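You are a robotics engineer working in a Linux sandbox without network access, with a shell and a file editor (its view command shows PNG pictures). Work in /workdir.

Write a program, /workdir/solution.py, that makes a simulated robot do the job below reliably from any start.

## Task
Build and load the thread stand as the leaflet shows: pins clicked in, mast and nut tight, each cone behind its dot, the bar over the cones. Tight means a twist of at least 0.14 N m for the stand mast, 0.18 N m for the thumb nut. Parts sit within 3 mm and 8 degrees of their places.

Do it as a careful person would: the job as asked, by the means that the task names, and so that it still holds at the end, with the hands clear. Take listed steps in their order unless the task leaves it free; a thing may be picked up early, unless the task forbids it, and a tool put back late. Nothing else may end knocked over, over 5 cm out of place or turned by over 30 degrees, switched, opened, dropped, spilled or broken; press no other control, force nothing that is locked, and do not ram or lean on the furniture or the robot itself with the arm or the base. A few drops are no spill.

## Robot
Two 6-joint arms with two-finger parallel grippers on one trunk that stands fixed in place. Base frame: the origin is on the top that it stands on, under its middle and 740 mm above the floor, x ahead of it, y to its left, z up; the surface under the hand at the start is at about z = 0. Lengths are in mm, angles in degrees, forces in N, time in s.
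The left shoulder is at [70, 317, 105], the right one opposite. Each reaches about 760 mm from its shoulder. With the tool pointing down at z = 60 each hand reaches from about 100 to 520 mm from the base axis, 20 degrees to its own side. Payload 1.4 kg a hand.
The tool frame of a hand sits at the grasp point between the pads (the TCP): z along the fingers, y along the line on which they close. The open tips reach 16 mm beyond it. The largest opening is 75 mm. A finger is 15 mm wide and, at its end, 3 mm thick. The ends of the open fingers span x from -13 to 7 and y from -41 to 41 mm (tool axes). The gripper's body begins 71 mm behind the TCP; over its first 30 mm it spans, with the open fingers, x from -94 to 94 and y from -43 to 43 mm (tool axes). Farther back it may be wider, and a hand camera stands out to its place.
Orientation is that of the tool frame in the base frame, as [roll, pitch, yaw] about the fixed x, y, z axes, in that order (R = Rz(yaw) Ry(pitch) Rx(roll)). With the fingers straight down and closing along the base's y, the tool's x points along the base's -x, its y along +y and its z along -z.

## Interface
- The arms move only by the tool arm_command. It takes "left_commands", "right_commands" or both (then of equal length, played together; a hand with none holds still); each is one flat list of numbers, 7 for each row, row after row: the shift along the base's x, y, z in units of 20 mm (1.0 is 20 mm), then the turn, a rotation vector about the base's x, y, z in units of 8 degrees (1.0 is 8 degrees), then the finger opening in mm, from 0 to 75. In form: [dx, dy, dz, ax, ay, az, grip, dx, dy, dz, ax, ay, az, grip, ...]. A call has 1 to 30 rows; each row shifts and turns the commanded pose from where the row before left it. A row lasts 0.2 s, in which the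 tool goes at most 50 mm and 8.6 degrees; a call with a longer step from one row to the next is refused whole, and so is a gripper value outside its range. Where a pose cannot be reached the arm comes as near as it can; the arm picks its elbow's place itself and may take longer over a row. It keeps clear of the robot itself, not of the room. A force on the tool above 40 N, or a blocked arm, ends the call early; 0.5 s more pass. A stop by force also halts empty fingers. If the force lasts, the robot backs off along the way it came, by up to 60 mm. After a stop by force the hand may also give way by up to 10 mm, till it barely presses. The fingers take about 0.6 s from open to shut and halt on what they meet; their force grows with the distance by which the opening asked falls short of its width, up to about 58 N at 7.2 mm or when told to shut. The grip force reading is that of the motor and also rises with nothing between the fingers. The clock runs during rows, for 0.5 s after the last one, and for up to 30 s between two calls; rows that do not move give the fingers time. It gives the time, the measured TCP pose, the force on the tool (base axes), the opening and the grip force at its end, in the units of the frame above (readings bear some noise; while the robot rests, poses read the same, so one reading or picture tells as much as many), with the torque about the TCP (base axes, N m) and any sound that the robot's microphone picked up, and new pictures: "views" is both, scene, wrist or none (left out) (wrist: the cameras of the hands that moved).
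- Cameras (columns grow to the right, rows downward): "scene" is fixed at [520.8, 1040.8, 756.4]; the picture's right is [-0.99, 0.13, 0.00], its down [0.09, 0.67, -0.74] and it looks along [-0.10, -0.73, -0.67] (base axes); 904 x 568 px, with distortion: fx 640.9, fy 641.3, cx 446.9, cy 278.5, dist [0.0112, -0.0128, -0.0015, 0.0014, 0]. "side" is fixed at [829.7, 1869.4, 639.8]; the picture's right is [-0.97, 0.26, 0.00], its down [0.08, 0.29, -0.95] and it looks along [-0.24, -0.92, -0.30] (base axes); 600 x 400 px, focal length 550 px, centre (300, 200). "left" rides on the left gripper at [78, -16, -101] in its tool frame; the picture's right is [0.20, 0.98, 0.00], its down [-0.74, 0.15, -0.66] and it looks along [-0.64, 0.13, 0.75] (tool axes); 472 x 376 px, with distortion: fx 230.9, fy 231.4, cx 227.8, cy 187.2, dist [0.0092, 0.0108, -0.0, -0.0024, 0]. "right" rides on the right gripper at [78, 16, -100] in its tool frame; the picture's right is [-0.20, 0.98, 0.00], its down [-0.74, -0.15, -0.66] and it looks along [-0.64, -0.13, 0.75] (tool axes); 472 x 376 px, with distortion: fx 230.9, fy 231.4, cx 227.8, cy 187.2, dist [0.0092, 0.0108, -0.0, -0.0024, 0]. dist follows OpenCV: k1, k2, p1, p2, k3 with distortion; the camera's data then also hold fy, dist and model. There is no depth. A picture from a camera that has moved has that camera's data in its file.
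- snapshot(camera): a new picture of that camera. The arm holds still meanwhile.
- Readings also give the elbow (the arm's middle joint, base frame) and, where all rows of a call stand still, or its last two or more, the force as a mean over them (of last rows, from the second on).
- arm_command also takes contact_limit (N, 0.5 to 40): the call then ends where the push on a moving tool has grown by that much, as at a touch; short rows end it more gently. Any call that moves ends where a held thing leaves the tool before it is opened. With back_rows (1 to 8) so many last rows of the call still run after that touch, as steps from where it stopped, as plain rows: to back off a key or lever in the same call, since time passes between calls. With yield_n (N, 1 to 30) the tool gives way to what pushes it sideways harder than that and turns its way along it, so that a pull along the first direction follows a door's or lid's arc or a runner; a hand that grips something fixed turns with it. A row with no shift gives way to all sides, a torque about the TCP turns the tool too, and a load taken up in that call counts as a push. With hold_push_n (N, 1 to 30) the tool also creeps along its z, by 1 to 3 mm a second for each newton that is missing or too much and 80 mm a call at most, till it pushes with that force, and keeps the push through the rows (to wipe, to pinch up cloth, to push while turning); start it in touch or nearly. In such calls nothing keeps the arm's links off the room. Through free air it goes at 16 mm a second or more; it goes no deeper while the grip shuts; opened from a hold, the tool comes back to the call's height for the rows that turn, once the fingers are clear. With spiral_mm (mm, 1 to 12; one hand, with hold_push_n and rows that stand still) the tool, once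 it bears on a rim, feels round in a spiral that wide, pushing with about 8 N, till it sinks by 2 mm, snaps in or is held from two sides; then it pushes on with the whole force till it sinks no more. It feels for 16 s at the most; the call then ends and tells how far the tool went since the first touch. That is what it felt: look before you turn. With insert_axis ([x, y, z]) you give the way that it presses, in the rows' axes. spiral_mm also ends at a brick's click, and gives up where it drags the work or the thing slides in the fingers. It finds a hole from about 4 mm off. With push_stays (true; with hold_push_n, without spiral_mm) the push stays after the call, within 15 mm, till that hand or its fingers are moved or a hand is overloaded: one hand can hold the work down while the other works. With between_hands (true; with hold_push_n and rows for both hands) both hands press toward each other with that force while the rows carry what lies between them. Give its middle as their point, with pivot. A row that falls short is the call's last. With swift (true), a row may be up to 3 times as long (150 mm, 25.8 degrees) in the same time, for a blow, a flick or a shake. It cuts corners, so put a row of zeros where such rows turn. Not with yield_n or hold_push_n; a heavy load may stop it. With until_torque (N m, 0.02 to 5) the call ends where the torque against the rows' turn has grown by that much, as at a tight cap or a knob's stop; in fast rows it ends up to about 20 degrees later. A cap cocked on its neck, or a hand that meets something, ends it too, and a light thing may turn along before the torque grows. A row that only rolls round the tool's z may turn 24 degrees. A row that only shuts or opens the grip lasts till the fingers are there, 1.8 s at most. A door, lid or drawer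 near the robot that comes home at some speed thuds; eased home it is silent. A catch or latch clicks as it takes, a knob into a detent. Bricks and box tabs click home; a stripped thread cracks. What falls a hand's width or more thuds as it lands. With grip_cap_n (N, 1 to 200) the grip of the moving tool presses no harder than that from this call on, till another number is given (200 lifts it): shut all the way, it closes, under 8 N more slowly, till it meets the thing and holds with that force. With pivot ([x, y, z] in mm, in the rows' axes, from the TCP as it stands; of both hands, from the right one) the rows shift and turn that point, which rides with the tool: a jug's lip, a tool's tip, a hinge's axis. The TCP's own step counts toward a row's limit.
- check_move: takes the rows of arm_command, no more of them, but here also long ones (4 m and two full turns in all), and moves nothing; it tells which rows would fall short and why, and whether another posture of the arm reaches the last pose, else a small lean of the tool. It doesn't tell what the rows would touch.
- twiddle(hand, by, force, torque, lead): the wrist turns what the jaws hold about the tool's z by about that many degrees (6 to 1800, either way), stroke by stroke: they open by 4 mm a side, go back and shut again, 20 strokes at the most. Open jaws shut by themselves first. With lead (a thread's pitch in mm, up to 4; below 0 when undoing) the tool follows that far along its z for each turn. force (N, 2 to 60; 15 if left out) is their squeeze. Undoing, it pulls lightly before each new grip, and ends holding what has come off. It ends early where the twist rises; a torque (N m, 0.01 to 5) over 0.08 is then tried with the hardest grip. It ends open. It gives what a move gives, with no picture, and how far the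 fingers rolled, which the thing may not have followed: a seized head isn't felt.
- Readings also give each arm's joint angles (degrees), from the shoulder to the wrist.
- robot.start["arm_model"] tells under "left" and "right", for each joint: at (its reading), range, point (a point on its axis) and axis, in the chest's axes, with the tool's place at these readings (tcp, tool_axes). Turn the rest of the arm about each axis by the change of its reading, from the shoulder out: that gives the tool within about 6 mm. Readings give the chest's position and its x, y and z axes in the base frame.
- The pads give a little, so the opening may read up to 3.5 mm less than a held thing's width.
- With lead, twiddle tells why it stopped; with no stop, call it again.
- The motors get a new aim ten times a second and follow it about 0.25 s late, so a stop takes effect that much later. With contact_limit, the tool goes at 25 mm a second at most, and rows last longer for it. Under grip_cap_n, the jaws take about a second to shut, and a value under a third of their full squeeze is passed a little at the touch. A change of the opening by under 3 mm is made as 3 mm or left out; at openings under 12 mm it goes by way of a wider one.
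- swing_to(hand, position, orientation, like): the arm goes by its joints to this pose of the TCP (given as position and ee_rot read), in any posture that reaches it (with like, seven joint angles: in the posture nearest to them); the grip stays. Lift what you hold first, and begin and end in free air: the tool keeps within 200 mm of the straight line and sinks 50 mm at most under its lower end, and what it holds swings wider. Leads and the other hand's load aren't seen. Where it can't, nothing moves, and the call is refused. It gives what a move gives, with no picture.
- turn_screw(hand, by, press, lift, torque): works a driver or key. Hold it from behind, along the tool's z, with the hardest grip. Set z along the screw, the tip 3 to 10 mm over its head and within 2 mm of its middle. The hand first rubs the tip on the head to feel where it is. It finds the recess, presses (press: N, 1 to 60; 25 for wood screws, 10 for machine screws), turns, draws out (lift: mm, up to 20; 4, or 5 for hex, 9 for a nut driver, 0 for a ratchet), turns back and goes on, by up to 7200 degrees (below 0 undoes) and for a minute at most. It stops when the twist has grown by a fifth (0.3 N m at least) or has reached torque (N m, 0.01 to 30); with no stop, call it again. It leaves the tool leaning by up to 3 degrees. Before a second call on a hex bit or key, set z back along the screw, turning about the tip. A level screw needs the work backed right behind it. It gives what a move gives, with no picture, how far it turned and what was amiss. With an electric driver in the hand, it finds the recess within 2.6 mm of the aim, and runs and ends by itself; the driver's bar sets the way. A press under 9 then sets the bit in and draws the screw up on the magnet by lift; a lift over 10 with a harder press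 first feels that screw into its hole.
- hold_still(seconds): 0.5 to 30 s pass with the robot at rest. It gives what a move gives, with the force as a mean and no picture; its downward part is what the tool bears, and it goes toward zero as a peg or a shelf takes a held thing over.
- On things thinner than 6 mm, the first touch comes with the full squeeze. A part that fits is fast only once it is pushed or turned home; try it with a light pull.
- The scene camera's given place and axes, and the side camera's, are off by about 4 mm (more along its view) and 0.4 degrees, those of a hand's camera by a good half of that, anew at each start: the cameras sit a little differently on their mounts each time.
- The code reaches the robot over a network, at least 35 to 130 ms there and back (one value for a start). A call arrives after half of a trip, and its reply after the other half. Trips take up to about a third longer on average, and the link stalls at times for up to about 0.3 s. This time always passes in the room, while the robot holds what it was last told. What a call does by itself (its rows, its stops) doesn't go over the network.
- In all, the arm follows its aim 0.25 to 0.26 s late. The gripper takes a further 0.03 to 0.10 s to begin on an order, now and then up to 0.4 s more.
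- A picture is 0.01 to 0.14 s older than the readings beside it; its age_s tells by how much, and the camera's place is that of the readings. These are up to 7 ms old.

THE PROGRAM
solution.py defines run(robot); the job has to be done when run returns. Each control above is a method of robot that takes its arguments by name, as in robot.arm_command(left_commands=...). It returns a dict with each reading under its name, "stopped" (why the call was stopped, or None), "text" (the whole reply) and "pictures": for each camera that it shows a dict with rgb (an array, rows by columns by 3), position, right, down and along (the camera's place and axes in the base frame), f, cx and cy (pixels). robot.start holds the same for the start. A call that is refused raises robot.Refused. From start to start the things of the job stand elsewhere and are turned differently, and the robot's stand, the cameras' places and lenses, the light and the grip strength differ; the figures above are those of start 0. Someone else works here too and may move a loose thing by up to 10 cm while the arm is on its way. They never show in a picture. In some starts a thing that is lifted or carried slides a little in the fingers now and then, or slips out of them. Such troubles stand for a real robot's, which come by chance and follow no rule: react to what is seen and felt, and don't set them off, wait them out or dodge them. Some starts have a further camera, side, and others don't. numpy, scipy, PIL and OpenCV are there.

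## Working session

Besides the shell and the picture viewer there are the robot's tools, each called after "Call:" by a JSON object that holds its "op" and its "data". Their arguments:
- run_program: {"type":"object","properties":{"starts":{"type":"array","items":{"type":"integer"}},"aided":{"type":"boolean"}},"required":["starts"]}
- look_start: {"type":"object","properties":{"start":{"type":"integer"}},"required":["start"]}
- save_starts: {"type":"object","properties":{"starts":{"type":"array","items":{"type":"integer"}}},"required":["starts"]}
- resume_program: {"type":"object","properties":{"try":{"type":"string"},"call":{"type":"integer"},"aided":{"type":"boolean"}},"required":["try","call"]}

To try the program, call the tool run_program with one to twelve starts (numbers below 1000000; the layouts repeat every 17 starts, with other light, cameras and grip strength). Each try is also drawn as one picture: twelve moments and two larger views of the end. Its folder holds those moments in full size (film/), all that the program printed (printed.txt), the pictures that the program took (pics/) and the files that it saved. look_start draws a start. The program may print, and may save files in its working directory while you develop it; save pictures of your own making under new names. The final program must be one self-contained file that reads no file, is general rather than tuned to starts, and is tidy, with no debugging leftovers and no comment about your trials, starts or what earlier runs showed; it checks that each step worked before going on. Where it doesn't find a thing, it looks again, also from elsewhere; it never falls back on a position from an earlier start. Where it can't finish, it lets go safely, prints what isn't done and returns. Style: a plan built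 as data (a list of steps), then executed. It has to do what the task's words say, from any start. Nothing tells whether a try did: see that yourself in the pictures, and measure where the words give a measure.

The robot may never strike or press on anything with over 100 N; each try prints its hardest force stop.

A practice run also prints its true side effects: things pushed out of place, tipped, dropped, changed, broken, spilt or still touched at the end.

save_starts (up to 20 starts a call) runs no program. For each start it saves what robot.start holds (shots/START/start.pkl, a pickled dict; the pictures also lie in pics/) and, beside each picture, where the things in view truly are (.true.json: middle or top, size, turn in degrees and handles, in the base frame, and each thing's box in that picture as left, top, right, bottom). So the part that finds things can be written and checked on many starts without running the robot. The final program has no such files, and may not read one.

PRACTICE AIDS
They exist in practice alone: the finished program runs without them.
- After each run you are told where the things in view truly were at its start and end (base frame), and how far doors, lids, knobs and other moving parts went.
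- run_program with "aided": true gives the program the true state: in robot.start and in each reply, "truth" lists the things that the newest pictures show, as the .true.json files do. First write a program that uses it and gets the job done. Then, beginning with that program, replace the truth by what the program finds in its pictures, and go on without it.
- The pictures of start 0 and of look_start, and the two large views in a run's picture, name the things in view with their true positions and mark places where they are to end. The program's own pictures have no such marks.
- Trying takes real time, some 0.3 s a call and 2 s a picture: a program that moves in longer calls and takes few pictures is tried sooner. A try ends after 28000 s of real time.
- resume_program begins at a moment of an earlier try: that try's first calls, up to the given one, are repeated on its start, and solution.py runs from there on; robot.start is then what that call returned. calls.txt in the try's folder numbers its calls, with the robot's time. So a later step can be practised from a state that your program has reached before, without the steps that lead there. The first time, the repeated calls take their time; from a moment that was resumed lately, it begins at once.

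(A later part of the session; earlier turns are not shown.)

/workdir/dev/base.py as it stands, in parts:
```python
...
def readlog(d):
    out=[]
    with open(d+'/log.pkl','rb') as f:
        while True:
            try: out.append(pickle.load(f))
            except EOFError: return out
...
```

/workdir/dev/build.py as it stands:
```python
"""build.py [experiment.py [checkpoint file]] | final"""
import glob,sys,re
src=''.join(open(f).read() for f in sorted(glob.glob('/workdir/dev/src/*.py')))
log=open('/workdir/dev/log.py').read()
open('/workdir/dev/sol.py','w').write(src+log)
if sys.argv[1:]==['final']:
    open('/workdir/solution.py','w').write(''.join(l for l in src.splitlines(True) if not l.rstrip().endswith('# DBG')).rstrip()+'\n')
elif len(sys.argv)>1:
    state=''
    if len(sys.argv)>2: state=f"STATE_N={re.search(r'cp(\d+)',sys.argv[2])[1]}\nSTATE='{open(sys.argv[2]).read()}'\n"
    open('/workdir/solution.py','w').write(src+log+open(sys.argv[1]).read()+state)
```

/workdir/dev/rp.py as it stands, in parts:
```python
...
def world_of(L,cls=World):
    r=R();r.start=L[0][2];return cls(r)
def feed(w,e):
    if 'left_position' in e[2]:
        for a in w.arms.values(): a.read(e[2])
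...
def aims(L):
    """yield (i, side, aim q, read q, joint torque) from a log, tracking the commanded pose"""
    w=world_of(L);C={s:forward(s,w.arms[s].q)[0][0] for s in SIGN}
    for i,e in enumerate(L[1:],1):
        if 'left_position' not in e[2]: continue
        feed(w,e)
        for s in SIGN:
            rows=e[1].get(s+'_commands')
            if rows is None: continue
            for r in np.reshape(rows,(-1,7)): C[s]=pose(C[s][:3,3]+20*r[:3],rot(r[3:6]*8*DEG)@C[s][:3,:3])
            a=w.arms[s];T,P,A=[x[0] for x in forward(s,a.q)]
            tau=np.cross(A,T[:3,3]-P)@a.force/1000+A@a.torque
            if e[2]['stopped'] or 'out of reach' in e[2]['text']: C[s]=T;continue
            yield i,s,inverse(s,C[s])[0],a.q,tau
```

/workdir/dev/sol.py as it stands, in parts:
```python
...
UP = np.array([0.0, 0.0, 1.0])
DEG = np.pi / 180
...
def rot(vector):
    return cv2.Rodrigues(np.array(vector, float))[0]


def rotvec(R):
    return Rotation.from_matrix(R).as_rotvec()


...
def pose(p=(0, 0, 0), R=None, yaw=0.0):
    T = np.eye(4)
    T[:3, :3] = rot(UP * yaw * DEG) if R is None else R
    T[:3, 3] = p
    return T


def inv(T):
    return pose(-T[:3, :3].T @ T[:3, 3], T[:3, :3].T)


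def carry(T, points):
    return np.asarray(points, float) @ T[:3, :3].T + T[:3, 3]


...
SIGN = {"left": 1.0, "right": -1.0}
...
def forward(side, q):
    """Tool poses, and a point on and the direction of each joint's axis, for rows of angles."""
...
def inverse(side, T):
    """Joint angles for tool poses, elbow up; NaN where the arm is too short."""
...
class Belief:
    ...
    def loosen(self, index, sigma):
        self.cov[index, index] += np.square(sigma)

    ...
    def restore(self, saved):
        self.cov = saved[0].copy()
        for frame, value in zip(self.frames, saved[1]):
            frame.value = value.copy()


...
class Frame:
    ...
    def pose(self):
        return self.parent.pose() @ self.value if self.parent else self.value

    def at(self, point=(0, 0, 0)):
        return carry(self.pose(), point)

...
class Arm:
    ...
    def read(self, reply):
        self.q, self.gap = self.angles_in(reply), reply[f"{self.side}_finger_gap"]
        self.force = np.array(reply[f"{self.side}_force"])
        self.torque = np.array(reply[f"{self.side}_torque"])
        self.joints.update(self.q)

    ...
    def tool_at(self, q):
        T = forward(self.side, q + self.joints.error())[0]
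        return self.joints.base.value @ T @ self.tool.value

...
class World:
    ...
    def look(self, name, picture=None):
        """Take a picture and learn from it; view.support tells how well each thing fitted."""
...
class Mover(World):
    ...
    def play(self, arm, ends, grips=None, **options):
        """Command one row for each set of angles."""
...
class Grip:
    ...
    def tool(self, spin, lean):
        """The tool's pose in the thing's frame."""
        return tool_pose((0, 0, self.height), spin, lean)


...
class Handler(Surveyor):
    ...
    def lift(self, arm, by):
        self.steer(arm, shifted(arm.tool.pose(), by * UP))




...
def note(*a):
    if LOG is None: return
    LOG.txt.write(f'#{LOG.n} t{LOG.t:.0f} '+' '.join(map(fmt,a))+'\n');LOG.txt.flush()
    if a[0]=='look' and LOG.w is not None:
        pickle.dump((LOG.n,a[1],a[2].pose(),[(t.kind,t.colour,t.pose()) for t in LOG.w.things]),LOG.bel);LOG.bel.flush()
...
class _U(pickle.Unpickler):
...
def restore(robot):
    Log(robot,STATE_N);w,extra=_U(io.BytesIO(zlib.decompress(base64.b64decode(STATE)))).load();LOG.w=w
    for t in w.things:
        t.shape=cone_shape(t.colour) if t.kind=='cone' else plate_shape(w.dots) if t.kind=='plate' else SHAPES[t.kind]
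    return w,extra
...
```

View /workdir/tmp/m.png

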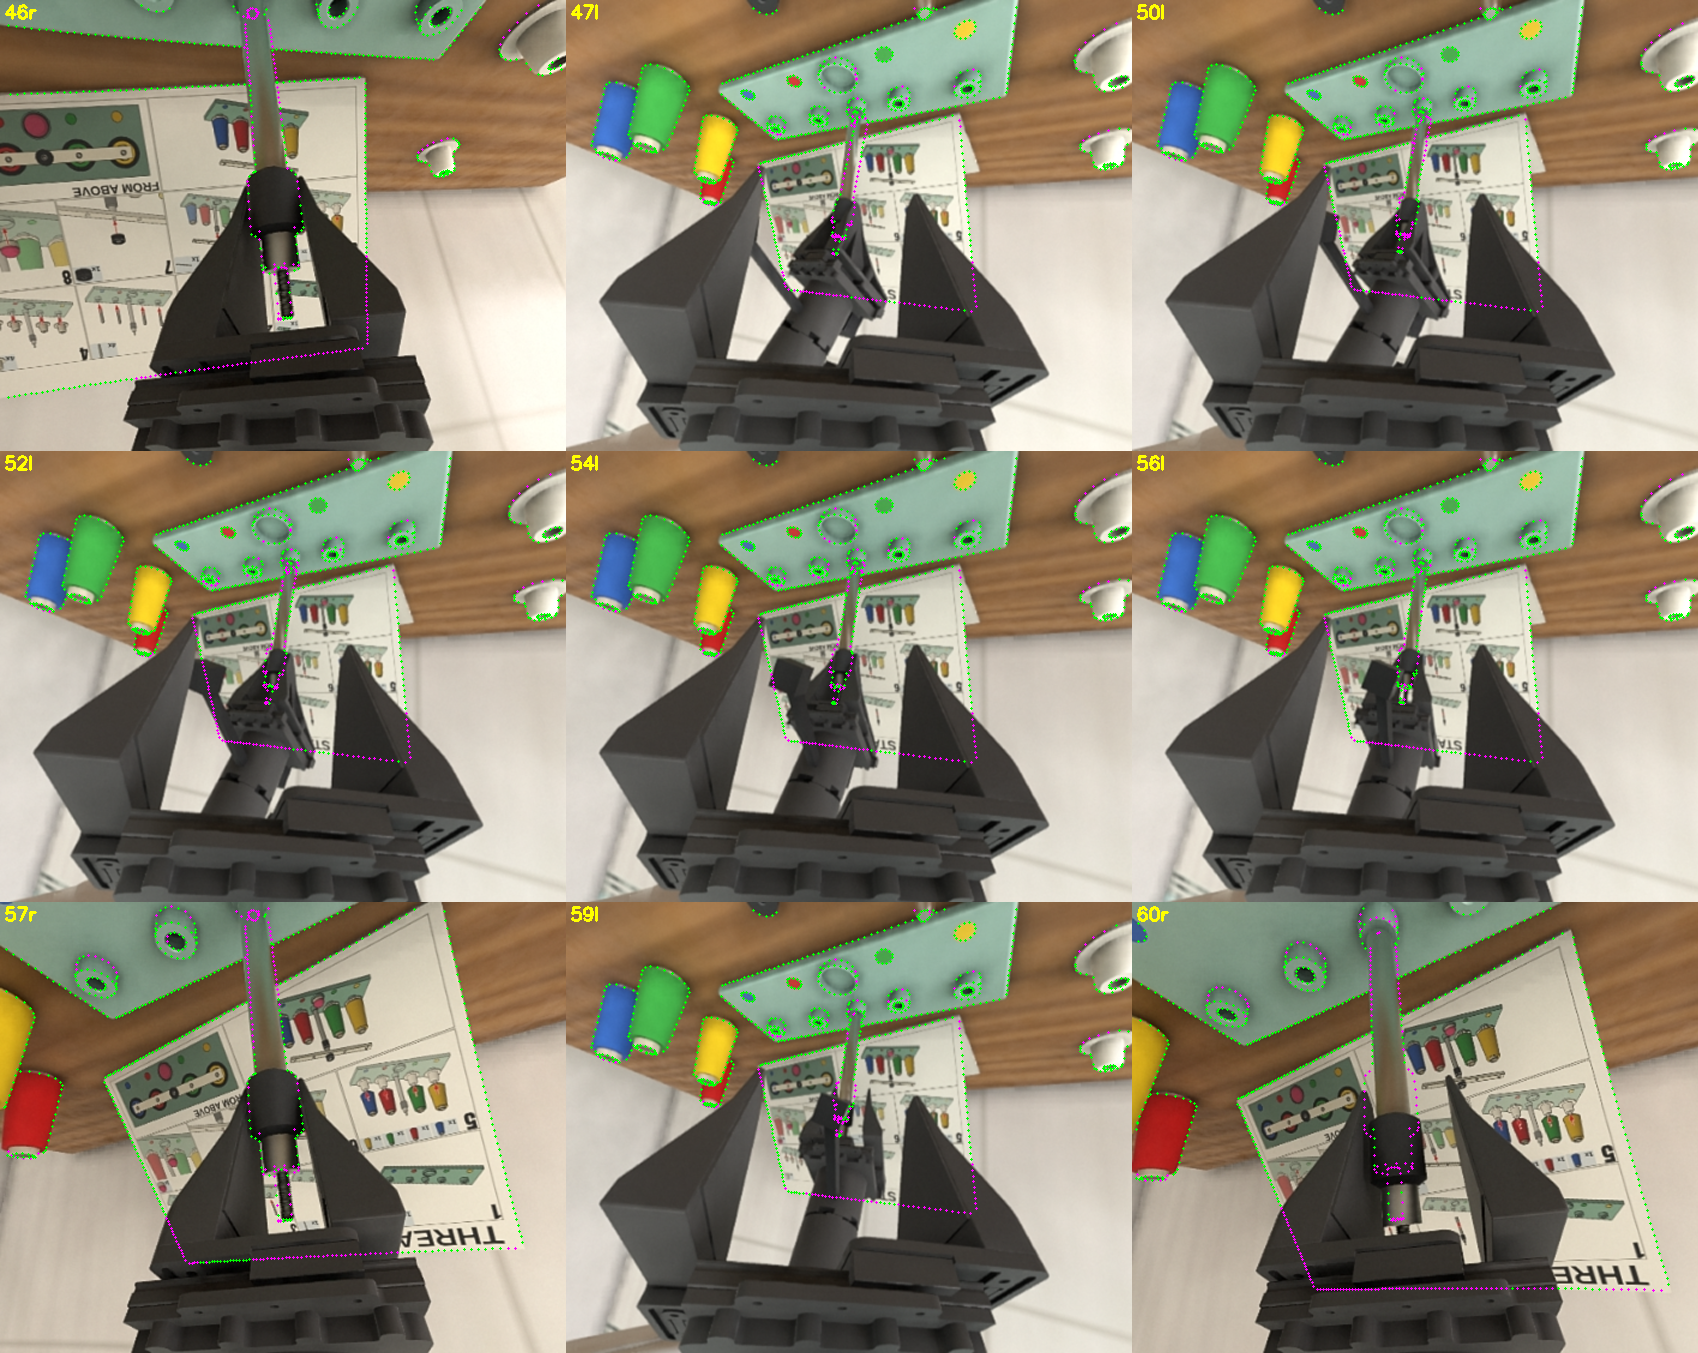

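```bash
cd /workdir && cat > tmp/e5.py <<'E'
def run(robot):
    w,x=restore(robot);arm=w.arms['right']
    w.lift(arm,30);q0=arm.q.copy();rng=np.random.default_rng(0)
    band=np.array([.35,.8,.85,.6,.45,.45]);way=np.array([1,1,-1,1,1,1.]);mid=np.array([0,-.25,-.4,-.3,0,0])
    for name,prof in (('fast',[-1.5,-1.5,1]),('ramp',[-1.5,-1.5,0,.6,1]),('long',[-2.5,-2.5,-1,.2,1]),('dither',[-2,-2,2,2,-1.6,-1.6,1.3,1.3,-1,-1,.7,.7,0]),('buzz',[-2.5,2.3,-2.1,1.9,-1.7,1.5,-1.3,1.1,-.9,.7,0])):
        for k in range(10):
            c=q0+mid+rng.normal(size=6)*.15
            r=w.play(arm,c+np.outer(prof,band*way));note(name,arm.q-c,np.delete(r['right_joint angles'],2)-c,(arm.tool.at(arm.held.value[:3,3])-carry(arm.tool_at(c[None])[0],arm.held.value[:3,3])))
    for k in range(3):
        w.play(arm,q0+mid+np.outer([-1.5,-1.5,0,.6,1],band*way));q=arm.q.copy()
        w.play(arm,(q+mid)[None]);note('centred',arm.q-q)
        w.play(arm,q+mid+np.outer([.8,1.3,1.8,2.3],[0,1,0,0,0,0]));note('plunge',arm.q-q)
E
python3 dev/build.py tmp/e5.py runs/006_start1/cp39.txt
```

```text
(no output)
```

Call:
{"op": "resume_program", "data": {"try": "006_start1", "call": 39}}

```text
start 1: the program ran to its end; ended at 173 s after 60 calls; force stops 0; side effects: cone mast is still touched; picture: runs/009_start1/film.png
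truly, at the start (base frame, mm): cone holder middle [459.0, 161.0, 20.0], turned -58.0 degrees; overlock cone middle [429.0, -355.0, 54.0], turned -110.0 degrees; cone holder middle [169.0, -30.0, 20.0], turned 58.0 degrees; overlock cone middle [328.0, -342.0, 54.0], turned -10.0 degrees; cone holder middle [642.0, 208.0, 20.0], turned 44.0 degrees; overlock cone middle [526.0, -469.0, 54.0], turned -69.0 degrees; cone holder middle [149.0, 177.0, 20.0], turned -143.0 degrees; overlock cone middle [329.0, -438.0, 54.0], turned -106.0 degrees; guide bar middle [187.0, -247.0, 5.0], turned -92.0 degrees; pin cushion middle [201.0, 67.0, 17.0], turned 5.0 degrees; spool pin middle [308.0, 161.0, 51.0], turned -98.0 degrees; spool pin middle [301.0, 113.0, 51.0], turned -98.0 degrees; spool pin middle [295.0, 66.0, 51.0], turned -98.0 degrees; spool pin middle [289.0, 18.0, 51.0], turned -98.0 degrees; stand mast middle [281.0, -37.0, 103.0], turned -98.0 degrees; thumb nut middle [282.0, -126.0, 9.0], turned -72.0 degrees
truly, at the end (base frame, mm): cone holder middle [459.0, 161.0, 20.0], turned -58.0 degrees; overlock cone middle [429.0, -355.0, 54.0], turned -110.0 degrees; cone holder middle [169.0, -30.0, 20.0], turned 58.0 degrees; overlock cone middle [328.0, -342.0, 54.0], turned -10.0 degrees; cone holder middle [642.0, 208.0, 20.0], turned 44.0 degrees; overlock cone middle [526.0, -469.0, 54.0], turned -69.0 degrees; cone holder middle [149.0, 177.0, 20.0], turned -143.0 degrees; overlock cone middle [329.0, -438.0, 54.0], turned -106.0 degrees; guide bar middle [187.0, -247.0, 5.0], turned -92.0 degrees; pin cushion middle [201.0, 67.0, 17.0], turned 5.0 degrees; spool pin middle [308.0, 161.0, 51.0], turned -98.0 degrees; spool pin middle [301.0,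 113.0, 51.0], turned -98.0 degrees; spool pin middle [295.0, 65.0, 51.0], turned -98.0 degrees; spool pin middle [289.0, 18.0, 51.0], turned -98.0 degrees; stand mast middle [442.0, -99.0, 155.0], turned -118.0 degrees; thumb nut middle [282.0, -126.0, 9.0], turned -72.0 degrees
```

```bash
cd /workdir && cut -d' ' -f3- runs/009_start1/notes.txt
```

```text
fast [0.01 0.41 -0.14 0.68 -0.07 0.07] [-0.05 0.38 -0.02 0.59 -0.15 0.09] [-3.74 -1.37 -3.07]
fast [0.13 0.75 -1.23 1.50 0.24 0.28] [0.07 0.62 -1.02 1.39 0.26 0.24] [-4.02 -1.87 -0.97]
fast [0.38 0.25 -0.25 1.10 0.24 0.34] [0.31 0.29 -0.34 1.21 0.15 0.30] [-6.33 -0.80 -1.89]
fast [0.05 -0.05 0.46 0.50 0.05 0.34] [0.10 0.00 0.49 0.50 0.07 0.30] [-4.98 -1.83 -2.56]
fast [-0.02 0.07 0.94 0.37 -0.04 -0.01] [0.03 0.04 1.09 0.24 -0.06 0.01] [-5.87 -3.18 -5.80]
fast [0.27 -0.18 1.08 0.14 0.05 0.15] [0.32 -0.21 1.10 0.12 0.04 0.09] [-5.94 -0.85 -4.42]
fast [0.22 -0.10 1.29 0.03 0.07 0.09] [0.16 -0.02 1.26 0.08 -0.04 0.02] [-5.99 -1.61 -5.93]
fast [-0.07 0.50 -0.50 0.95 -0.09 0.01] [-0.04 0.54 -0.57 1.05 -0.05 -0.05] [-3.61 -2.05 -2.26]
fast [0.18 0.11 0.26 0.64 0.20 0.13] [0.19 0.16 0.22 0.69 0.17 0.05] [-4.96 -2.01 -2.86]
fast [0.17 0.24 0.88 0.29 -0.05 0.20] [0.16 0.10 1.11 0.10 -0.05 0.15] [-6.12 -1.14 -6.58]
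ramp [0.16 0.55 -0.02 0.65 0.27 0.13] [0.13 0.63 -0.09 0.78 0.22 0.09] [-3.81 -2.00 -4.59]
ramp [-0.07 0.20 0.53 0.46 -0.11 0.15] [-0.07 0.26 0.38 0.53 -0.04 0.15] [-4.93 -2.35 -4.71]
ramp [0.05 0.40 -0.21 0.67 -0.01 0.04] [0.11 0.35 -0.10 0.60 0.07 0.11] [-3.38 -1.29 -2.63]
ramp [0.22 -0.20 1.30 -0.18 0.05 0.20] [0.16 -0.14 1.25 -0.20 0.03 0.11] [-4.88 -0.62 -5.02]
ramp [0.31 0.16 0.33 0.29 0.07 0.14] [0.26 0.26 0.19 0.41 0.08 0.09] [-4.07 0.35 -3.17]
ramp [0.11 -0.05 0.64 0.29 -0.17 0.00] [0.11 -0.08 0.74 0.31 -0.17 0.09] [-5.01 -0.77 -3.29]
ramp [0.12 0.41 -0.07 0.71 -0.10 0.15] [0.14 0.35 -0.03 0.61 -0.11 0.20] [-4.63 -0.65 -3.57]
ramp [0.21 0.79 -0.63 1.13 0.26 0.26] [0.19 0.72 -0.56 1.00 0.28 0.25] [-4.53 -1.63 -3.89]
ramp [0.29 0.38 0.29 0.50 0.06 0.11] [0.30 0.40 0.26 0.49 0.08 0.12] [-5.11 -0.36 -4.87]
ramp [0.24 0.52 -0.01 0.57 0.19 0.15] [0.26 0.57 -0.14 0.70 0.14 0.17] [-3.89 -0.86 -4.38]
long [0.09 -0.42 1.46 -0.31 0.04 0.30] [0.05 -0.27 1.26 -0.18 0.09 0.26] [-4.36 -1.17 -4.09]
long [0.10 0.63 -0.35 0.66 0.09 0.21] [0.08 0.52 -0.24 0.56 0.13 0.31] [-2.89 -0.84 -3.66]
long [0.08 0.09 0.34 0.40 0.05 0.23] [0.11 0.06 0.38 0.35 0.06 0.18] [-3.99 -1.30 -2.85]
long [0.14 0.52 -0.49 0.93 -0.00 0.13] [0.12 0.47 -0.38 0.84 0.01 0.19] [-4.16 -0.72 -2.38]
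long [0.28 -0.06 0.72 0.15 0.16 0.03] [0.32 -0.09 0.76 0.12 0.19 -0.01] [-4.30 -0.78 -3.49]
long [0.29 0.58 -0.30 0.70 0.38 0.35] [0.31 0.55 -0.20 0.68 0.37 0.27] [-3.34 -0.79 -3.50]
long [0.16 -0.17 0.96 0.04 0.27 0.20] [0.12 -0.23 0.95 -0.04 0.29 0.19] [-4.02 -1.97 -3.79]
long [0.19 0.15 0.41 0.28 0.18 0.24] [0.24 0.19 0.40 0.31 0.26 0.27] [-3.67 -0.90 -3.52]
long [0.25 0.41 -0.26 0.73 0.21 0.31] [0.22 0.42 -0.29 0.70 0.23 0.29] [-3.86 -0.55 -2.53]
long [0.09 -0.12 0.47 0.45 -0.16 0.10] [0.07 -0.12 0.59 0.35 -0.14 0.08] [-5.12 -0.93 -2.12]
dither [0.23 0.41 -0.25 0.90 0.09 0.19] [0.19 0.22 0.08 0.73 0.14 0.17] [-4.97 -0.87 -2.75]
dither [0.03 0.38 0.39 0.45 -0.16 0.18] [0.04 0.45 0.32 0.48 -0.14 0.14] [-4.91 -1.08 -5.33]
dither [-0.04 -0.13 1.01 0.04 -0.14 -0.16] [0.00 -0.23 1.12 -0.04 -0.04 -0.06] [-4.30 -2.20 -4.31]
dither [0.00 0.20 0.47 0.49 0.23 0.11] [0.04 0.17 0.47 0.50 0.31 0.14] [-4.30 -3.40 -4.41]
dither [0.15 -0.20 1.62 -0.33 -0.02 0.22] [0.14 -0.17 1.55 -0.30 -0.06 0.24] [-5.23 -0.99 -6.57]
dither [0.11 0.10 0.63 0.31 0.09 0.14] [0.14 0.01 0.79 0.22 0.10 0.16] [-4.61 -1.83 -4.33]
dither [0.04 -0.32 1.29 -0.18 -0.05 -0.03] [0.07 -0.36 1.30 -0.26 -0.02 0.05] [-4.24 -1.77 -4.08]
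dither [0.10 0.08 0.78 0.09 0.18 0.13] [0.06 0.06 0.75 0.10 0.22 0.07] [-3.69 -1.87 -4.67]
dither [-0.01 0.23 0.77 0.14 -0.12 0.04] [-0.06 0.31 0.68 0.23 -0.11 0.01] [-4.18 -1.63 -5.86]
dither [0.07 -0.20 1.16 -0.04 0.25 0.22] [0.05 -0.16 1.14 -0.05 0.24 0.22] [-4.06 -2.57 -4.52]
buzz [0.07 -0.42 1.44 -0.23 0.22 0.11] [0.07 -0.39 1.45 -0.22 0.21 0.12] [-4.08 -2.69 -4.07]
buzz [-0.02 -0.20 1.11 -0.11 -0.06 -0.07] [0.02 -0.22 1.12 -0.11 0.04 -0.05] [-3.76 -2.01 -4.11]
buzz [-0.11 0.03 1.00 0.00 0.01 0.03] [-0.10 0.10 0.85 0.08 -0.03 0.02] [-3.64 -2.88 -5.37]
buzz [-0.02 -0.24 0.95 0.05 -0.06 0.01] [-0.01 -0.29 0.98 -0.03 -0.07 -0.00] [-4.03 -2.00 -3.17]
buzz [0.06 -0.10 1.46 -0.20 0.22 0.18] [0.07 -0.16 1.47 -0.27 0.28 0.17] [-4.48 -2.83 -6.50]
buzz [0.01 -0.05 1.00 -0.05 -0.03 0.01] [-0.05 -0.10 1.19 -0.19 0.02 -0.05] [-3.76 -1.85 -4.72]
buzz [0.06 -0.30 1.47 -0.32 0.09 -0.07] [0.06 -0.33 1.47 -0.31 0.10 -0.10] [-3.87 -2.28 -4.99]
buzz [0.07 -0.49 1.78 -0.45 0.08 0.07] [-0.00 -0.36 1.51 -0.31 0.03 0.10] [-4.39 -2.15 -5.13]
buzz [-0.00 -0.34 1.48 -0.39 0.09 -0.04] [0.06 -0.35 1.55 -0.48 0.17 0.03] [-3.30 -2.42 -4.68]
buzz [-0.04 0.19 1.11 -0.25 0.04 -0.19] [-0.09 0.17 1.22 -0.24 0.06 -0.18] [-2.77 -2.47 -6.78]
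centred [-0.13 -0.08 0.13 -0.15 -0.00 -0.03]
plunge [-0.10 1.73 0.22 -0.24 0.02 -0.03]
centred [-0.11 -0.11 0.20 -0.20 -0.14 -0.11]
plunge [-0.03 1.58 0.45 -0.22 -0.01 -0.05]
centred [-0.11 -0.03 0.00 -0.08 -0.10 -0.02]
plunge [-0.11 1.20 0.56 -0.36 -0.06 -0.04]
```

```bash
cd /workdir && cat > tmp/t21.py <<'E'
import sys;sys.path.insert(0,'dev')
from rp import *
for run,lo,hi in (('009',40,91),('007',42,111)):
    L=readlog(f'runs/{run}_start1');out=[]
    for i,s,aim,q,tau in aims(L):
        A,B=forward(s,np.array([aim,q]))[0]
        out.append(np.r_[L[i][3],B[:3,3]-A[:3,3],rotvec(B[:3,:3]@A[:3,:3].T)/DEG,q-aim])
    out=np.array(out);out=out[(out[:,0]>lo)&(out[:,0]<hi)]
    if run=='009':
        for k in range(5):
            o=out[10*k:10*k+10,1:];print(k,'mean',o.mean(0),'\n  sd',o.std(0))
        o=np.vstack([out[10*k:10*k+10,1:]-out[10*k:10*k+10,1:].mean(0) for k in range(5)])
        print(np.corrcoef(o.T));print([np.corrcoef(o[1:,j],o[:-1,j])[0,1].round(2) for j in range(12)])
    else: print(out[:,:7])
E
python3 tmp/t21.py
```

```text
Traceback (most recent call last):
  File "/workdir/tmp/t21.py", line 5, in <module>
    for i,s,aim,q,tau in aims(L):
                         ~~~~^^^
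  File "/workdir/dev/rp.py", line 14, in aims
    w=world_of(L);C={s:forward(s,w.arms[s].q)[0][0] for s in SIGN}
  File "/workdir/dev/rp.py", line 5, in world_of
    r=R();r.start=L[0][2];return cls(r)
                                 ~~~^^^
  File "/workdir/dev/sol.py", line 1017, in __init__
    self.arms = {side: Arm(self.belief, side, start) for side in SIGN}
                       ~~~^^^^^^^^^^^^^^^^^^^^^^^^^^
  File "/workdir/dev/sol.py", line 972, in __init__
    mount = inv(self.joints.pose()) @ camera_pose(start["pictures"][side])
                                                  ~~~~~~~~~~~~~~~~~^^^^^^
KeyError: 'right'
```

```bash
cd /workdir && cat >> dev/rp.py <<'E'
import sol as _sol
def load_cp(path):
    import base64,zlib,io
    _sol.LOG=None
    return _sol._U(io.BytesIO(zlib.decompress(base64.b64decode(open(path).read())))).load()
def aims2(L,cp):
    w,_=load_cp(cp);C={s:forward(s,w.arms[s].aim)[0][0] for s in SIGN}
    for i,e in enumerate(L[1:],1):
        if 'left_position' not in e[2]: continue
        feed(w,e)
        for s in SIGN:
            rows=e[1].get(s+'_commands')
            if rows is None: continue
            for r in np.reshape(rows,(-1,7)): C[s]=pose(C[s][:3,3]+20*r[:3],rot(r[3:6]*8*DEG)@C[s][:3,:3])
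            a=w.arms[s];T,P,A=[x[0] for x in forward(s,a.q)]
            yield i,s,inverse(s,C[s])[0],a.q,np.cross(A,T[:3,3]-P)@a.force/1000+A@a.torque
E
sed -i "s/aims(L)/aims2(L,'runs\/006_start1\/cp39.txt')/" tmp/t21.py; python3 tmp/t21.py
```

```text
0 mean [-2.91 -2.43 -1.41 -0.07  0.61  0.21 -0.22 -0.6   1.13  0.02 -0.39 -0.29] 
  sd [0.84 0.65 1.82 0.1  0.16 0.12 0.13 0.28 0.76 0.43 0.12 0.12]
1 mean [-2.31 -1.83 -1.8  -0.04  0.56  0.27 -0.19 -0.49  1.07 -0.09 -0.4  -0.32] 
  sd [0.49 0.69 0.77 0.15 0.13 0.11 0.11 0.28 0.5  0.32 0.14 0.07]
2 mean [-2.27 -1.95 -0.99  0.02  0.38  0.17 -0.18 -0.64  1.15 -0.2  -0.33 -0.24] 
  sd [0.62 0.48 0.63 0.12 0.07 0.12 0.08 0.34 0.61 0.35 0.14 0.1 ]
3 mean [-2.34 -0.7  -4.58 -0.48  0.91 -0.04  0.07  0.06  0.79  0.19  0.03  0.1 ] 
  sd [0.36 0.6  0.99 0.1  0.14 0.11 0.08 0.24 0.5  0.34 0.15 0.11]
4 mean [-2.04 -1.25 -4.86 -0.47  0.76 -0.02  0.01 -0.19  1.28 -0.19  0.06  0.  ] 
  sd [0.56 0.23 1.03 0.1  0.11 0.1  0.05 0.2  0.27 0.16 0.1  0.1 ]
[[ 1.   -0.19  0.03 -0.19  0.08 -0.26 -0.48  0.7  -0.56  0.4   0.05 -0.2 ]
 [-0.19  1.   -0.02 -0.06  0.    0.4   0.81  0.21 -0.15  0.09  0.14  0.25]
 [ 0.03 -0.02  1.    0.32 -0.61 -0.1  -0.    0.19 -0.62  0.61  0.07  0.09]
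 [-0.19 -0.06  0.32  1.   -0.26  0.26 -0.37 -0.4   0.18 -0.22 -0.79 -0.22]
 [ 0.08  0.   -0.61 -0.26  1.   -0.04 -0.18  0.37 -0.03  0.13 -0.28  0.02]
 [-0.26  0.4  -0.1   0.26 -0.04  1.    0.21 -0.23  0.24 -0.28 -0.46 -0.73]
 [-0.48  0.81 -0.   -0.37 -0.18  0.21  1.   -0.05  0.04 -0.02  0.56  0.43]
 [ 0.7   0.21  0.19 -0.4   0.37 -0.23 -0.05  1.   -0.89  0.85  0.2   0.12]
 [-0.56 -0.15 -0.62  0.18 -0.03  0.24  0.04 -0.89  1.   -0.97 -0.19 -0.15]
 [ 0.4   0.09  0.61 -0.22  0.13 -0.28 -0.02  0.85 -0.97  1.    0.2   0.21]
 [ 0.05  0.14  0.07 -0.79 -0.28 -0.46  0.56  0.2  -0.19  0.2   1.    0.53]
 [-0.2   0.25  0.09 -0.22  0.02 -0.73  0.43  0.12 -0.15  0.21  0.53  1.  ]]
[np.float64(-0.12), np.float64(-0.05), np.float64(0.04), np.float64(-0.15), np.float64(-0.08), np.float64(-0.04), np.float64(-0.0), np.float64(-0.18), np.float64(-0.06), np.float64(0.05), np.float64(-0.19), np.float64(-0.07)]
[[ 43.    -0.5   -1.35   0.35   0.13   0.04   0.18]
 [ 44.    -0.39  -2.12  -0.27   0.16   0.16   0.12]
 [ 45.    -0.59  -2.49   0.1    0.23   0.18   0.25]
 [ 46.    -1.58  -1.97  -0.93   0.01   0.19   0.07]
 [ 47.    -1.78  -2.04  -0.25   0.11   0.12   0.01]
 [ 48.    -1.67  -1.71  -2.08   0.03   0.52   0.14]
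 [ 49.    -1.56  -1.98  -1.61   0.05   0.42   0.14]
 [ 50.    -1.24  -2.54  -1.23   0.16   0.35   0.18]
 [ 51.    -1.43  -2.01  -1.86  -0.14   0.55   0.39]
 [ 52.    -1.12  -2.58  -1.49  -0.03   0.48   0.43]
 [ 53.    -1.2   -2.45  -1.12   0.16   0.45   0.51]
 [ 54.    -1.39  -2.11  -1.75  -0.1    0.56   0.32]
 [ 55.    -1.57  -1.98  -0.88   0.05   0.4    0.26]
 [ 56.    -1.65  -1.44  -0.51   0.16   0.34   0.3 ]
 [ 57.    -1.33  -2.    -0.14   0.27   0.28   0.33]
 [ 58.    -1.55  -1.44  -0.81   0.12   0.44   0.3 ]
 [ 59.    -1.87  -0.88  -1.08   0.01   0.5    0.26]
 [ 60.    -1.49  -0.51  -1.55  -0.06   0.47   0.22]
 [ 61.    -1.5   -0.55  -1.82  -0.17   0.53   0.09]
 [ 62.    -1.02  -0.38  -1.59  -0.15   0.54  -0.11]
 [ 63.    -1.33   0.19  -2.16  -0.3    0.69  -0.15]
 [ 64.    -1.44   1.26  -3.33  -0.37   0.67  -0.08]
 [ 65.    -1.46   1.32  -4.61  -0.52   0.82  -0.12]
 [ 66.    -1.37   1.29  -4.98  -0.63   0.89  -0.16]
 [ 67.    -0.98   0.46  -5.45  -0.57   1.03   0.08]
 [ 68.    -1.68   0.93  -7.53  -0.72   1.19   0.05]
 [ 69.    -1.89   1.21  -8.    -0.82   1.25   0.01]
 [ 70.    -2.09   1.68  -8.37  -0.93   1.32  -0.03]
 [ 71.    -2.4    2.35  -8.75  -1.04   1.39  -0.07]
 [ 72.    -1.6    1.33  -8.42  -0.68   1.55  -0.2 ]
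 [ 73.    -1.8    1.7   -8.7   -0.75   1.53  -0.24]
 [ 74.    -1.3    0.88  -8.58  -0.74   1.32   0.02]
 [ 75.    -1.3    0.95  -9.05  -0.85   1.39  -0.02]
 [ 76.    -1.49   1.13  -9.23  -0.95   1.47  -0.06]
 [ 77.    -1.49   1.21  -9.51  -1.06   1.54  -0.09]
 [ 78.    -1.28   0.78  -8.78  -1.08   1.43  -0.23]
 [ 79.    -1.58   0.66  -8.86  -1.1    1.54  -0.23]
 [ 80.    -1.57   0.54  -7.64  -1.01   1.37  -0.03]
 [ 81.    -1.36   0.42  -8.12  -1.11   1.44   0.03]
 [ 82.    -1.44   0.3   -8.5   -1.21   1.52  -0.01]
 [ 83.    -1.43   0.49  -8.88  -0.9    1.78  -0.14]
 [ 84.    -1.42   0.77  -9.36  -1.     1.85  -0.28]
 [ 85.    -1.2    0.95  -9.64  -1.02   1.96   0.13]
 [ 86.    -0.92   0.27  -9.06  -0.96   1.76   0.12]
 [ 87.    -1.23  -0.01  -8.38  -0.74   1.63   0.2 ]
 [ 88.    -1.04  -0.3   -8.1   -0.72   1.52   0.2 ]
 [ 89.    -0.76  -0.78  -7.62  -0.61   1.44   0.24]
 [ 90.    -1.17  -0.36  -8.24  -0.55   1.46   0.38]
 [ 91.    -0.78  -1.14  -7.76  -0.36   1.42   0.26]
 [ 92.    -0.68  -1.22  -7.38  -0.26   1.35   0.2 ]
 [ 93.    -0.69  -1.19  -7.11  -0.45   1.04   0.37]
 [ 94.    -0.99  -1.47  -5.63  -0.3    1.09   0.05]
 [ 95.    -0.9   -1.65  -5.25  -0.19   1.02   0.09]
 [ 96.    -0.7   -1.72  -4.88  -0.05   0.86   0.13]
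 [ 97.    -1.6   -1.9   -4.3   -0.02   0.97   0.26]
 [ 98.    -2.    -1.77  -2.82   0.     0.86   0.36]
 [ 99.    -1.7   -2.35  -2.55   0.11   0.8    0.4 ]
 [100.    -1.79  -2.22  -2.17   0.22   0.73   0.14]
 [101.    -1.49  -2.79  -1.8    0.33   0.66   0.17]
 [102.    -1.68  -2.27  -1.63   0.06   0.76   0.29]
 [103.    -1.88  -2.04  -0.95   0.17   0.69   0.43]
 [104.    -2.17  -1.61  -0.68   0.19   0.59   0.42]
 [105.    -2.96  -2.68  -0.91  -0.07   0.69   0.24]
 [106.    -2.94  -1.74  -0.73   0.04   0.63   0.28]
 [107.    -2.63  -2.41  -0.36   0.15   0.56   0.31]
 [108.    -3.12  -1.98   0.21   0.26   0.5    0.35]
 [109.    -3.4   -2.15  -1.12   0.     0.6   -0.03]
 [110.    -2.59  -2.31  -1.75   0.07   0.63   0.  ]]
```

```bash
cd /workdir && cat > tmp/e6.py <<'E'
def run(robot):
    w,x=restore(robot);arm=w.arms['right'];tip=arm.held.value[:3,3].copy()
    w.lift(arm,20);q0=arm.q.copy();rng=np.random.default_rng(0)
    band=np.array([.35,.8,.85,.6,.45,.45]);way=np.array([1,1,-1,1,1,1.]);mid=np.array([0,-.25,-.4,-.3,0,0])
    def rec(tag):
        pre=arm.tool_at(arm.q[None])[0];raw=forward('right',arm.q)[0][0]
        w.belief.loosen(arm.joints.index[6:],np.ones(6)*.3)
        w.look('right');note(tag,'raw',carry(raw,tip)-carry(forward('right',q0)[0][0],tip),'seen',carry(inv(w.plate.pose()),arm.tool.at(tip)),arm.q-q0)
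    for k in range(8):
        w.play(arm,q0+mid+np.outer([-1.5,-1.5,0,.6,1],band*way));rec('same')
    for k in range(4):
        w.play(arm,np.tile(arm.aim,(3,1)));rec('zero')
    for k in range(6):
        w.play(arm,(arm.aim+[0,0,0,0,0,.01*(-1)**k])[None]);rec('tiny')
    for k in range(6):
        w.play(arm,(arm.aim+[0,0,0,0,0,2*(-1)**k])[None]);rec('roll')
E
python3 dev/build.py tmp/e6.py runs/006_start1/cp39.txt
```

```text
(no output)
```

Call:
{"op": "resume_program", "data": {"try": "006_start1", "call": 39}}

```text
start 1: the program ran to its end; ended at 90 s after 49 calls; force stops 0; side effects: cone mast is still touched; picture: runs/010_start1/film.png
truly, at the start (base frame, mm): cone holder middle [459.0, 161.0, 20.0], turned -58.0 degrees; overlock cone middle [429.0, -355.0, 54.0], turned -110.0 degrees; cone holder middle [169.0, -30.0, 20.0], turned 58.0 degrees; overlock cone middle [328.0, -342.0, 54.0], turned -10.0 degrees; cone holder middle [642.0, 208.0, 20.0], turned 44.0 degrees; overlock cone middle [526.0, -469.0, 54.0], turned -69.0 degrees; cone holder middle [149.0, 177.0, 20.0], turned -143.0 degrees; overlock cone middle [329.0, -438.0, 54.0], turned -106.0 degrees; guide bar middle [187.0, -247.0, 5.0], turned -92.0 degrees; pin cushion middle [201.0, 67.0, 17.0], turned 5.0 degrees; spool pin middle [308.0, 161.0, 51.0], turned -98.0 degrees; spool pin middle [301.0, 113.0, 51.0], turned -98.0 degrees; spool pin middle [295.0, 66.0, 51.0], turned -98.0 degrees; spool pin middle [289.0, 18.0, 51.0], turned -98.0 degrees; stand mast middle [281.0, -37.0, 103.0], turned -98.0 degrees; thumb nut middle [282.0, -126.0, 9.0], turned -72.0 degrees
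truly, at the end (base frame, mm): cone holder middle [459.0, 161.0, 20.0], turned -58.0 degrees; overlock cone middle [429.0, -355.0, 54.0], turned -110.0 degrees; cone holder middle [169.0, -30.0, 20.0], turned 58.0 degrees; overlock cone middle [328.0, -342.0, 54.0], turned -10.0 degrees; cone holder middle [642.0, 208.0, 20.0], turned 44.0 degrees; overlock cone middle [526.0, -469.0, 54.0], turned -69.0 degrees; cone holder middle [149.0, 177.0, 20.0], turned -143.0 degrees; overlock cone middle [329.0, -438.0, 54.0], turned -106.0 degrees; guide bar middle [187.0, -247.0, 5.0], turned -92.0 degrees; pin cushion middle [201.0, 67.0, 17.0], turned 5.0 degrees; spool pin middle [308.0, 161.0, 51.0], turned -98.0 degrees; spool pin middle [301.0, 113.0, 51.0], turned -98.0 degrees; spool pin middle [295.0, 65.0, 51.0], turned -98.0 degrees; spool pin middle [289.0, 18.0, 51.0], turned -98.0 degrees; stand mast middle [439.0, -98.0, 158.0], turned -121.0 degrees; thumb nut middle [282.0, -126.0, 9.0], turned -72.0 degrees
```

```bash
cd /workdir && grep -v look runs/010_start1/notes.txt | cut -d' ' -f3-
```

```text
same raw [-0.57 0.90 1.19] seen [19.59 1.64 65.15] [0.01 0.10 -0.44 0.33 -0.20 0.01]
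same raw [0.01 0.40 0.30] seen [20.08 1.09 64.41] [0.04 0.09 -0.21 0.12 -0.02 -0.05]
same raw [-1.42 0.00 -0.30] seen [18.71 0.68 63.74] [0.17 -0.40 0.67 -0.26 0.17 0.15]
same raw [-1.47 -0.11 0.20] seen [18.57 0.55 64.26] [0.16 -0.80 1.21 -0.60 0.10 -0.05]
same raw [-1.35 0.68 0.69] seen [18.89 1.49 64.76] [0.12 -0.61 0.80 -0.39 -0.03 0.10]
same raw [-1.49 -0.31 0.30] seen [18.53 0.31 64.18] [0.13 -0.61 0.88 -0.36 0.08 -0.07]
same raw [-1.75 0.89 1.69] seen [18.26 1.72 65.74] [0.09 -0.37 0.17 0.09 -0.15 0.08]
same raw [-1.69 0.40 0.70] seen [18.52 1.01 64.84] [0.16 -0.31 0.30 0.01 0.02 0.05]
zero raw [-1.69 0.40 0.70] seen [18.51 1.00 64.84] [0.16 -0.31 0.30 0.01 0.02 0.05]
zero raw [-1.69 0.40 0.70] seen [18.50 0.98 64.85] [0.16 -0.31 0.30 0.01 0.02 0.05]
zero raw [-1.69 0.40 0.70] seen [18.50 0.97 64.86] [0.16 -0.31 0.30 0.01 0.02 0.05]
zero raw [-1.69 0.40 0.70] seen [18.52 0.98 64.85] [0.16 -0.31 0.30 0.01 0.02 0.05]
tiny raw [-1.69 0.40 0.70] seen [18.52 1.00 64.83] [0.16 -0.31 0.30 0.01 0.02 0.05]
tiny raw [-1.69 0.40 0.70] seen [18.53 1.00 64.83] [0.16 -0.31 0.30 0.01 0.02 0.05]
tiny raw [-1.69 0.40 0.70] seen [18.53 1.01 64.82] [0.16 -0.31 0.30 0.01 0.02 0.05]
tiny raw [-1.69 0.40 0.70] seen [18.53 1.02 64.81] [0.16 -0.31 0.30 0.01 0.02 0.05]
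tiny raw [-1.69 0.40 0.70] seen [18.50 0.99 64.85] [0.16 -0.31 0.30 0.01 0.02 0.05]
tiny raw [-1.69 0.40 0.70] seen [18.52 1.01 64.83] [0.16 -0.31 0.30 0.01 0.02 0.05]
roll raw [-2.24 3.75 1.48] seen [17.91 4.70 65.30] [0.26 0.13 -0.59 0.53 0.32 2.25]
roll raw [-1.44 1.22 1.30] seen [18.73 2.08 65.41] [0.27 0.21 -0.67 0.61 0.31 0.71]
roll raw [-2.07 3.35 1.38] seen [18.31 4.19 65.29] [0.27 0.14 -0.57 0.52 0.42 2.26]
roll raw [-0.87 0.02 1.41] seen [19.11 1.41 65.48] [0.16 0.23 -0.73 0.65 0.40 0.70]
roll raw [-1.96 3.14 1.58] seen [18.36 3.95 65.32] [0.23 0.15 -0.64 0.57 0.36 2.13]
roll raw [-1.06 0.91 1.60] seen [18.96 1.95 65.35] [0.30 0.14 -0.61 0.54 0.51 0.92]
```

```bash
cd /workdir && cat > tmp/t22.py <<'E'
import sys,glob;sys.path.insert(0,'dev')
from rp import *
D=[]
for run in sorted(glob.glob('runs/00[3-6]_*')):
    L=readlog(run);w=world_of(L);C={s:forward(s,w.arms[s].q)[0][0] for s in SIGN}
    for e in L[1:]:
        if 'left_position' not in e[2]: continue
        before={s:w.arms[s].q.copy() for s in SIGN};feed(w,e)
        for s in SIGN:
            rows=e[1].get(s+'_commands')
            if rows is None: continue
            seq=[C[s]]
            for r in np.reshape(rows,(-1,7)): C[s]=pose(C[s][:3,3]+20*r[:3],rot(r[3:6]*8*DEG)@C[s][:3,:3]);seq.append(C[s])
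            if e[2]['stopped'] or 'out of reach' in e[2]['text']: C[s]=forward(s,w.arms[s].q)[0][0];continue
            Q=inverse(s,np.array(seq));q=w.arms[s].q
            if len(Q)<5: continue
            d=Q[-1]-Q[-4];way=np.where(np.abs(d)>2.0,np.sign(d),0)
            T,P,A=[x[0] for x in forward(s,q)]
            com=T[:3,3]-120*T[:3,2]-30*T[:3,0]
            g=np.cross(A,com-P)@UP/1000
            D.append((run[5:]+s[0],way,Q[-1]-q,g))
keys=sorted({d[0] for d in D});print(len(D))
W,Lg,G=[np.array([d[k] for d in D]) for k in (1,2,3)]
for j in range(6):
    m=W[:,j]!=0;X=np.c_[W[m,j],G[m,j],np.ones(m.sum())];c=np.linalg.lstsq(X,Lg[m,j],rcond=None)[0];print(j+1,m.sum(),'band,grav,const',c,'res',(Lg[m,j]-X@c).std().round(2),'g range',G[:,j].min().round(2),G[:,j].max().round(2))
for k in keys:
    m=np.array([d[0]==k for d in D]);print(k,' | '.join(f"{np.mean(Lg[m&(W[:,j]<0),j]) if (m&(W[:,j]<0)).any() else 9:5.2f} {np.mean(Lg[m&(W[:,j]>0),j]) if (m&(W[:,j]>0)).any() else 9:5.2f}".replace('9.00','  - ') for j in range(6)),m.sum())
E
python3 tmp/t22.py
```

```text
150
1 110 band,grav,const [0.3  0.   0.01] res 0.23 g range 0.0 0.0
2 102 band,grav,const [0.56 0.33 0.15] res 0.28 g range -0.41 -0.1
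3 85 band,grav,const [ 0.61 -0.14 -0.2 ] res 0.39 g range -0.32 -0.24
4 55 band,grav,const [ 0.62 -3.77 -0.09] res 0.35 g range -0.08 0.01
5 75 band,grav,const [ 0.4  -2.55  0.05] res 0.24 g range -0.02 0.02
6 94 band,grav,const [  0.38 256.12  -0.03] res 0.28 g range -0.0 0.0
003_start1l -0.18  0.32 | -0.41  0.44 | -1.27  0.50 | -0.81  0.90 | -0.33  0.90 | -0.46  0.81 5
003_start1r -0.35  0.38 | -0.61  0.83 | -0.84  0.58 | -0.44  0.63 | -0.46  0.42 | -0.33  0.29 12
004_start1l -0.42  0.23 | -0.55  0.81 | -0.82  0.66 | -0.58  0.48 | -0.58  0.41 | -0.63  0.35 8
004_start1r -0.20  0.44 | -0.43  0.65 | -0.80  0.44 | -0.23  1.08 | -0.06  0.32 | -1.35 -0.03 13
005_start0l -0.29  0.21 |    -   0.57 | -1.05    -  | -0.37  0.79 | -0.15  0.30 |  0.27  0.42 6
005_start0r  0.28  0.34 | -0.45  0.67 | -0.70  0.47 | -0.89  0.28 | -0.39    -  | -0.26  0.34 5
005_start11l    -     -  | -0.62    -  |    -     -  |    -     -  |    -     -  |    -     -  1
005_start11r    -     -  |    -     -  |    -     -  |    -     -  |    -   0.19 |    -   0.45 1
005_start12l    -     -  | -0.43    -  |    -     -  |    -     -  |    -     -  |    -     -  1
005_start12r    -     -  | -0.84    -  |    -     -  |    -     -  |    -     -  |  0.05    -  1
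005_start14l -0.42  0.21 | -0.42  0.48 | -0.58 -0.10 | -0.75  0.27 |    -   0.39 |    -   0.37 5
005_start14r -0.53  0.27 | -0.51    -  | -0.87  0.61 |    -     -  |    -   0.36 | -0.36  0.06 6
005_start15l -0.27  0.27 | -0.54  0.58 | -0.81  0.65 | -0.56  0.53 | -0.70  0.78 | -0.54  0.80 6
005_start15r -0.28  0.24 | -0.33  0.20 | -0.29    -  |    -     -  | -0.29  0.35 | -0.55  0.25 5
005_start1l -0.38  0.19 | -0.52  0.56 | -0.65  0.86 |    -     -  | -0.64  0.46 | -0.66  0.44 6
005_start1r -0.27  0.20 | -0.68    -  |    -     -  |    -     -  | -0.26  0.29 | -0.38  0.41 4
005_start2l -0.30  0.57 | -0.52  0.50 | -0.28  0.19 | -0.39  0.76 |    -   0.80 | -0.16  0.77 6
005_start2r -0.10  0.28 | -0.29  0.72 | -0.84    -  | -0.59  0.58 | -0.16  0.22 | -0.36  0.37 5
005_start4l -0.46  0.35 | -0.52  0.43 | -0.50  0.59 |    -     -  | -0.72  0.54 | -0.53  0.47 5
005_start4r -0.35  0.32 | -0.20  1.28 | -1.76  0.03 |    -   0.64 |    -   0.46 | -0.48  0.46 6
005_start5l    -     -  | -0.48    -  |    -   0.23 |    -     -  |    -     -  |    -     -  1
005_start5r    -     -  | -0.83    -  |    -   0.54 |    -     -  |    -     -  |    -     -  1
005_start6l -0.25  0.01 | -0.17  0.58 | -0.78  0.17 |    -   0.68 | -0.37  0.21 | -0.45  0.24 5
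005_start6r -0.30  0.47 | -0.62  0.86 | -0.73    -  |    -     -  | -0.09  0.51 | -0.31  0.22 5
005_start8l -0.58  0.35 | -0.52  0.56 | -0.65  0.45 |    -   0.43 | -0.26  0.31 | -0.28  0.20 6
005_start8r -0.28  0.41 | -0.55  0.34 |    -     -  |    -     -  | -0.31  0.36 | -0.24  0.43 5
005_start9l -0.15  0.31 | -0.49  0.75 | -0.93  0.33 |    -   0.62 | -0.37  0.61 | -0.08  0.37 6
005_start9r -0.22  0.23 | -0.43    -  |    -  -0.18 |    -     -  |    -   0.51 |    -   0.31 4
006_start1l -0.45  0.21 | -0.40  0.24 | -0.05    -  | -0.59    -  |    -     -  |    -   0.41 4
006_start1r -0.07  0.79 | -0.43  0.41 | -0.87  0.89 | -0.61  0.36 | -0.01  0.86 | -0.17  0.63 6
```

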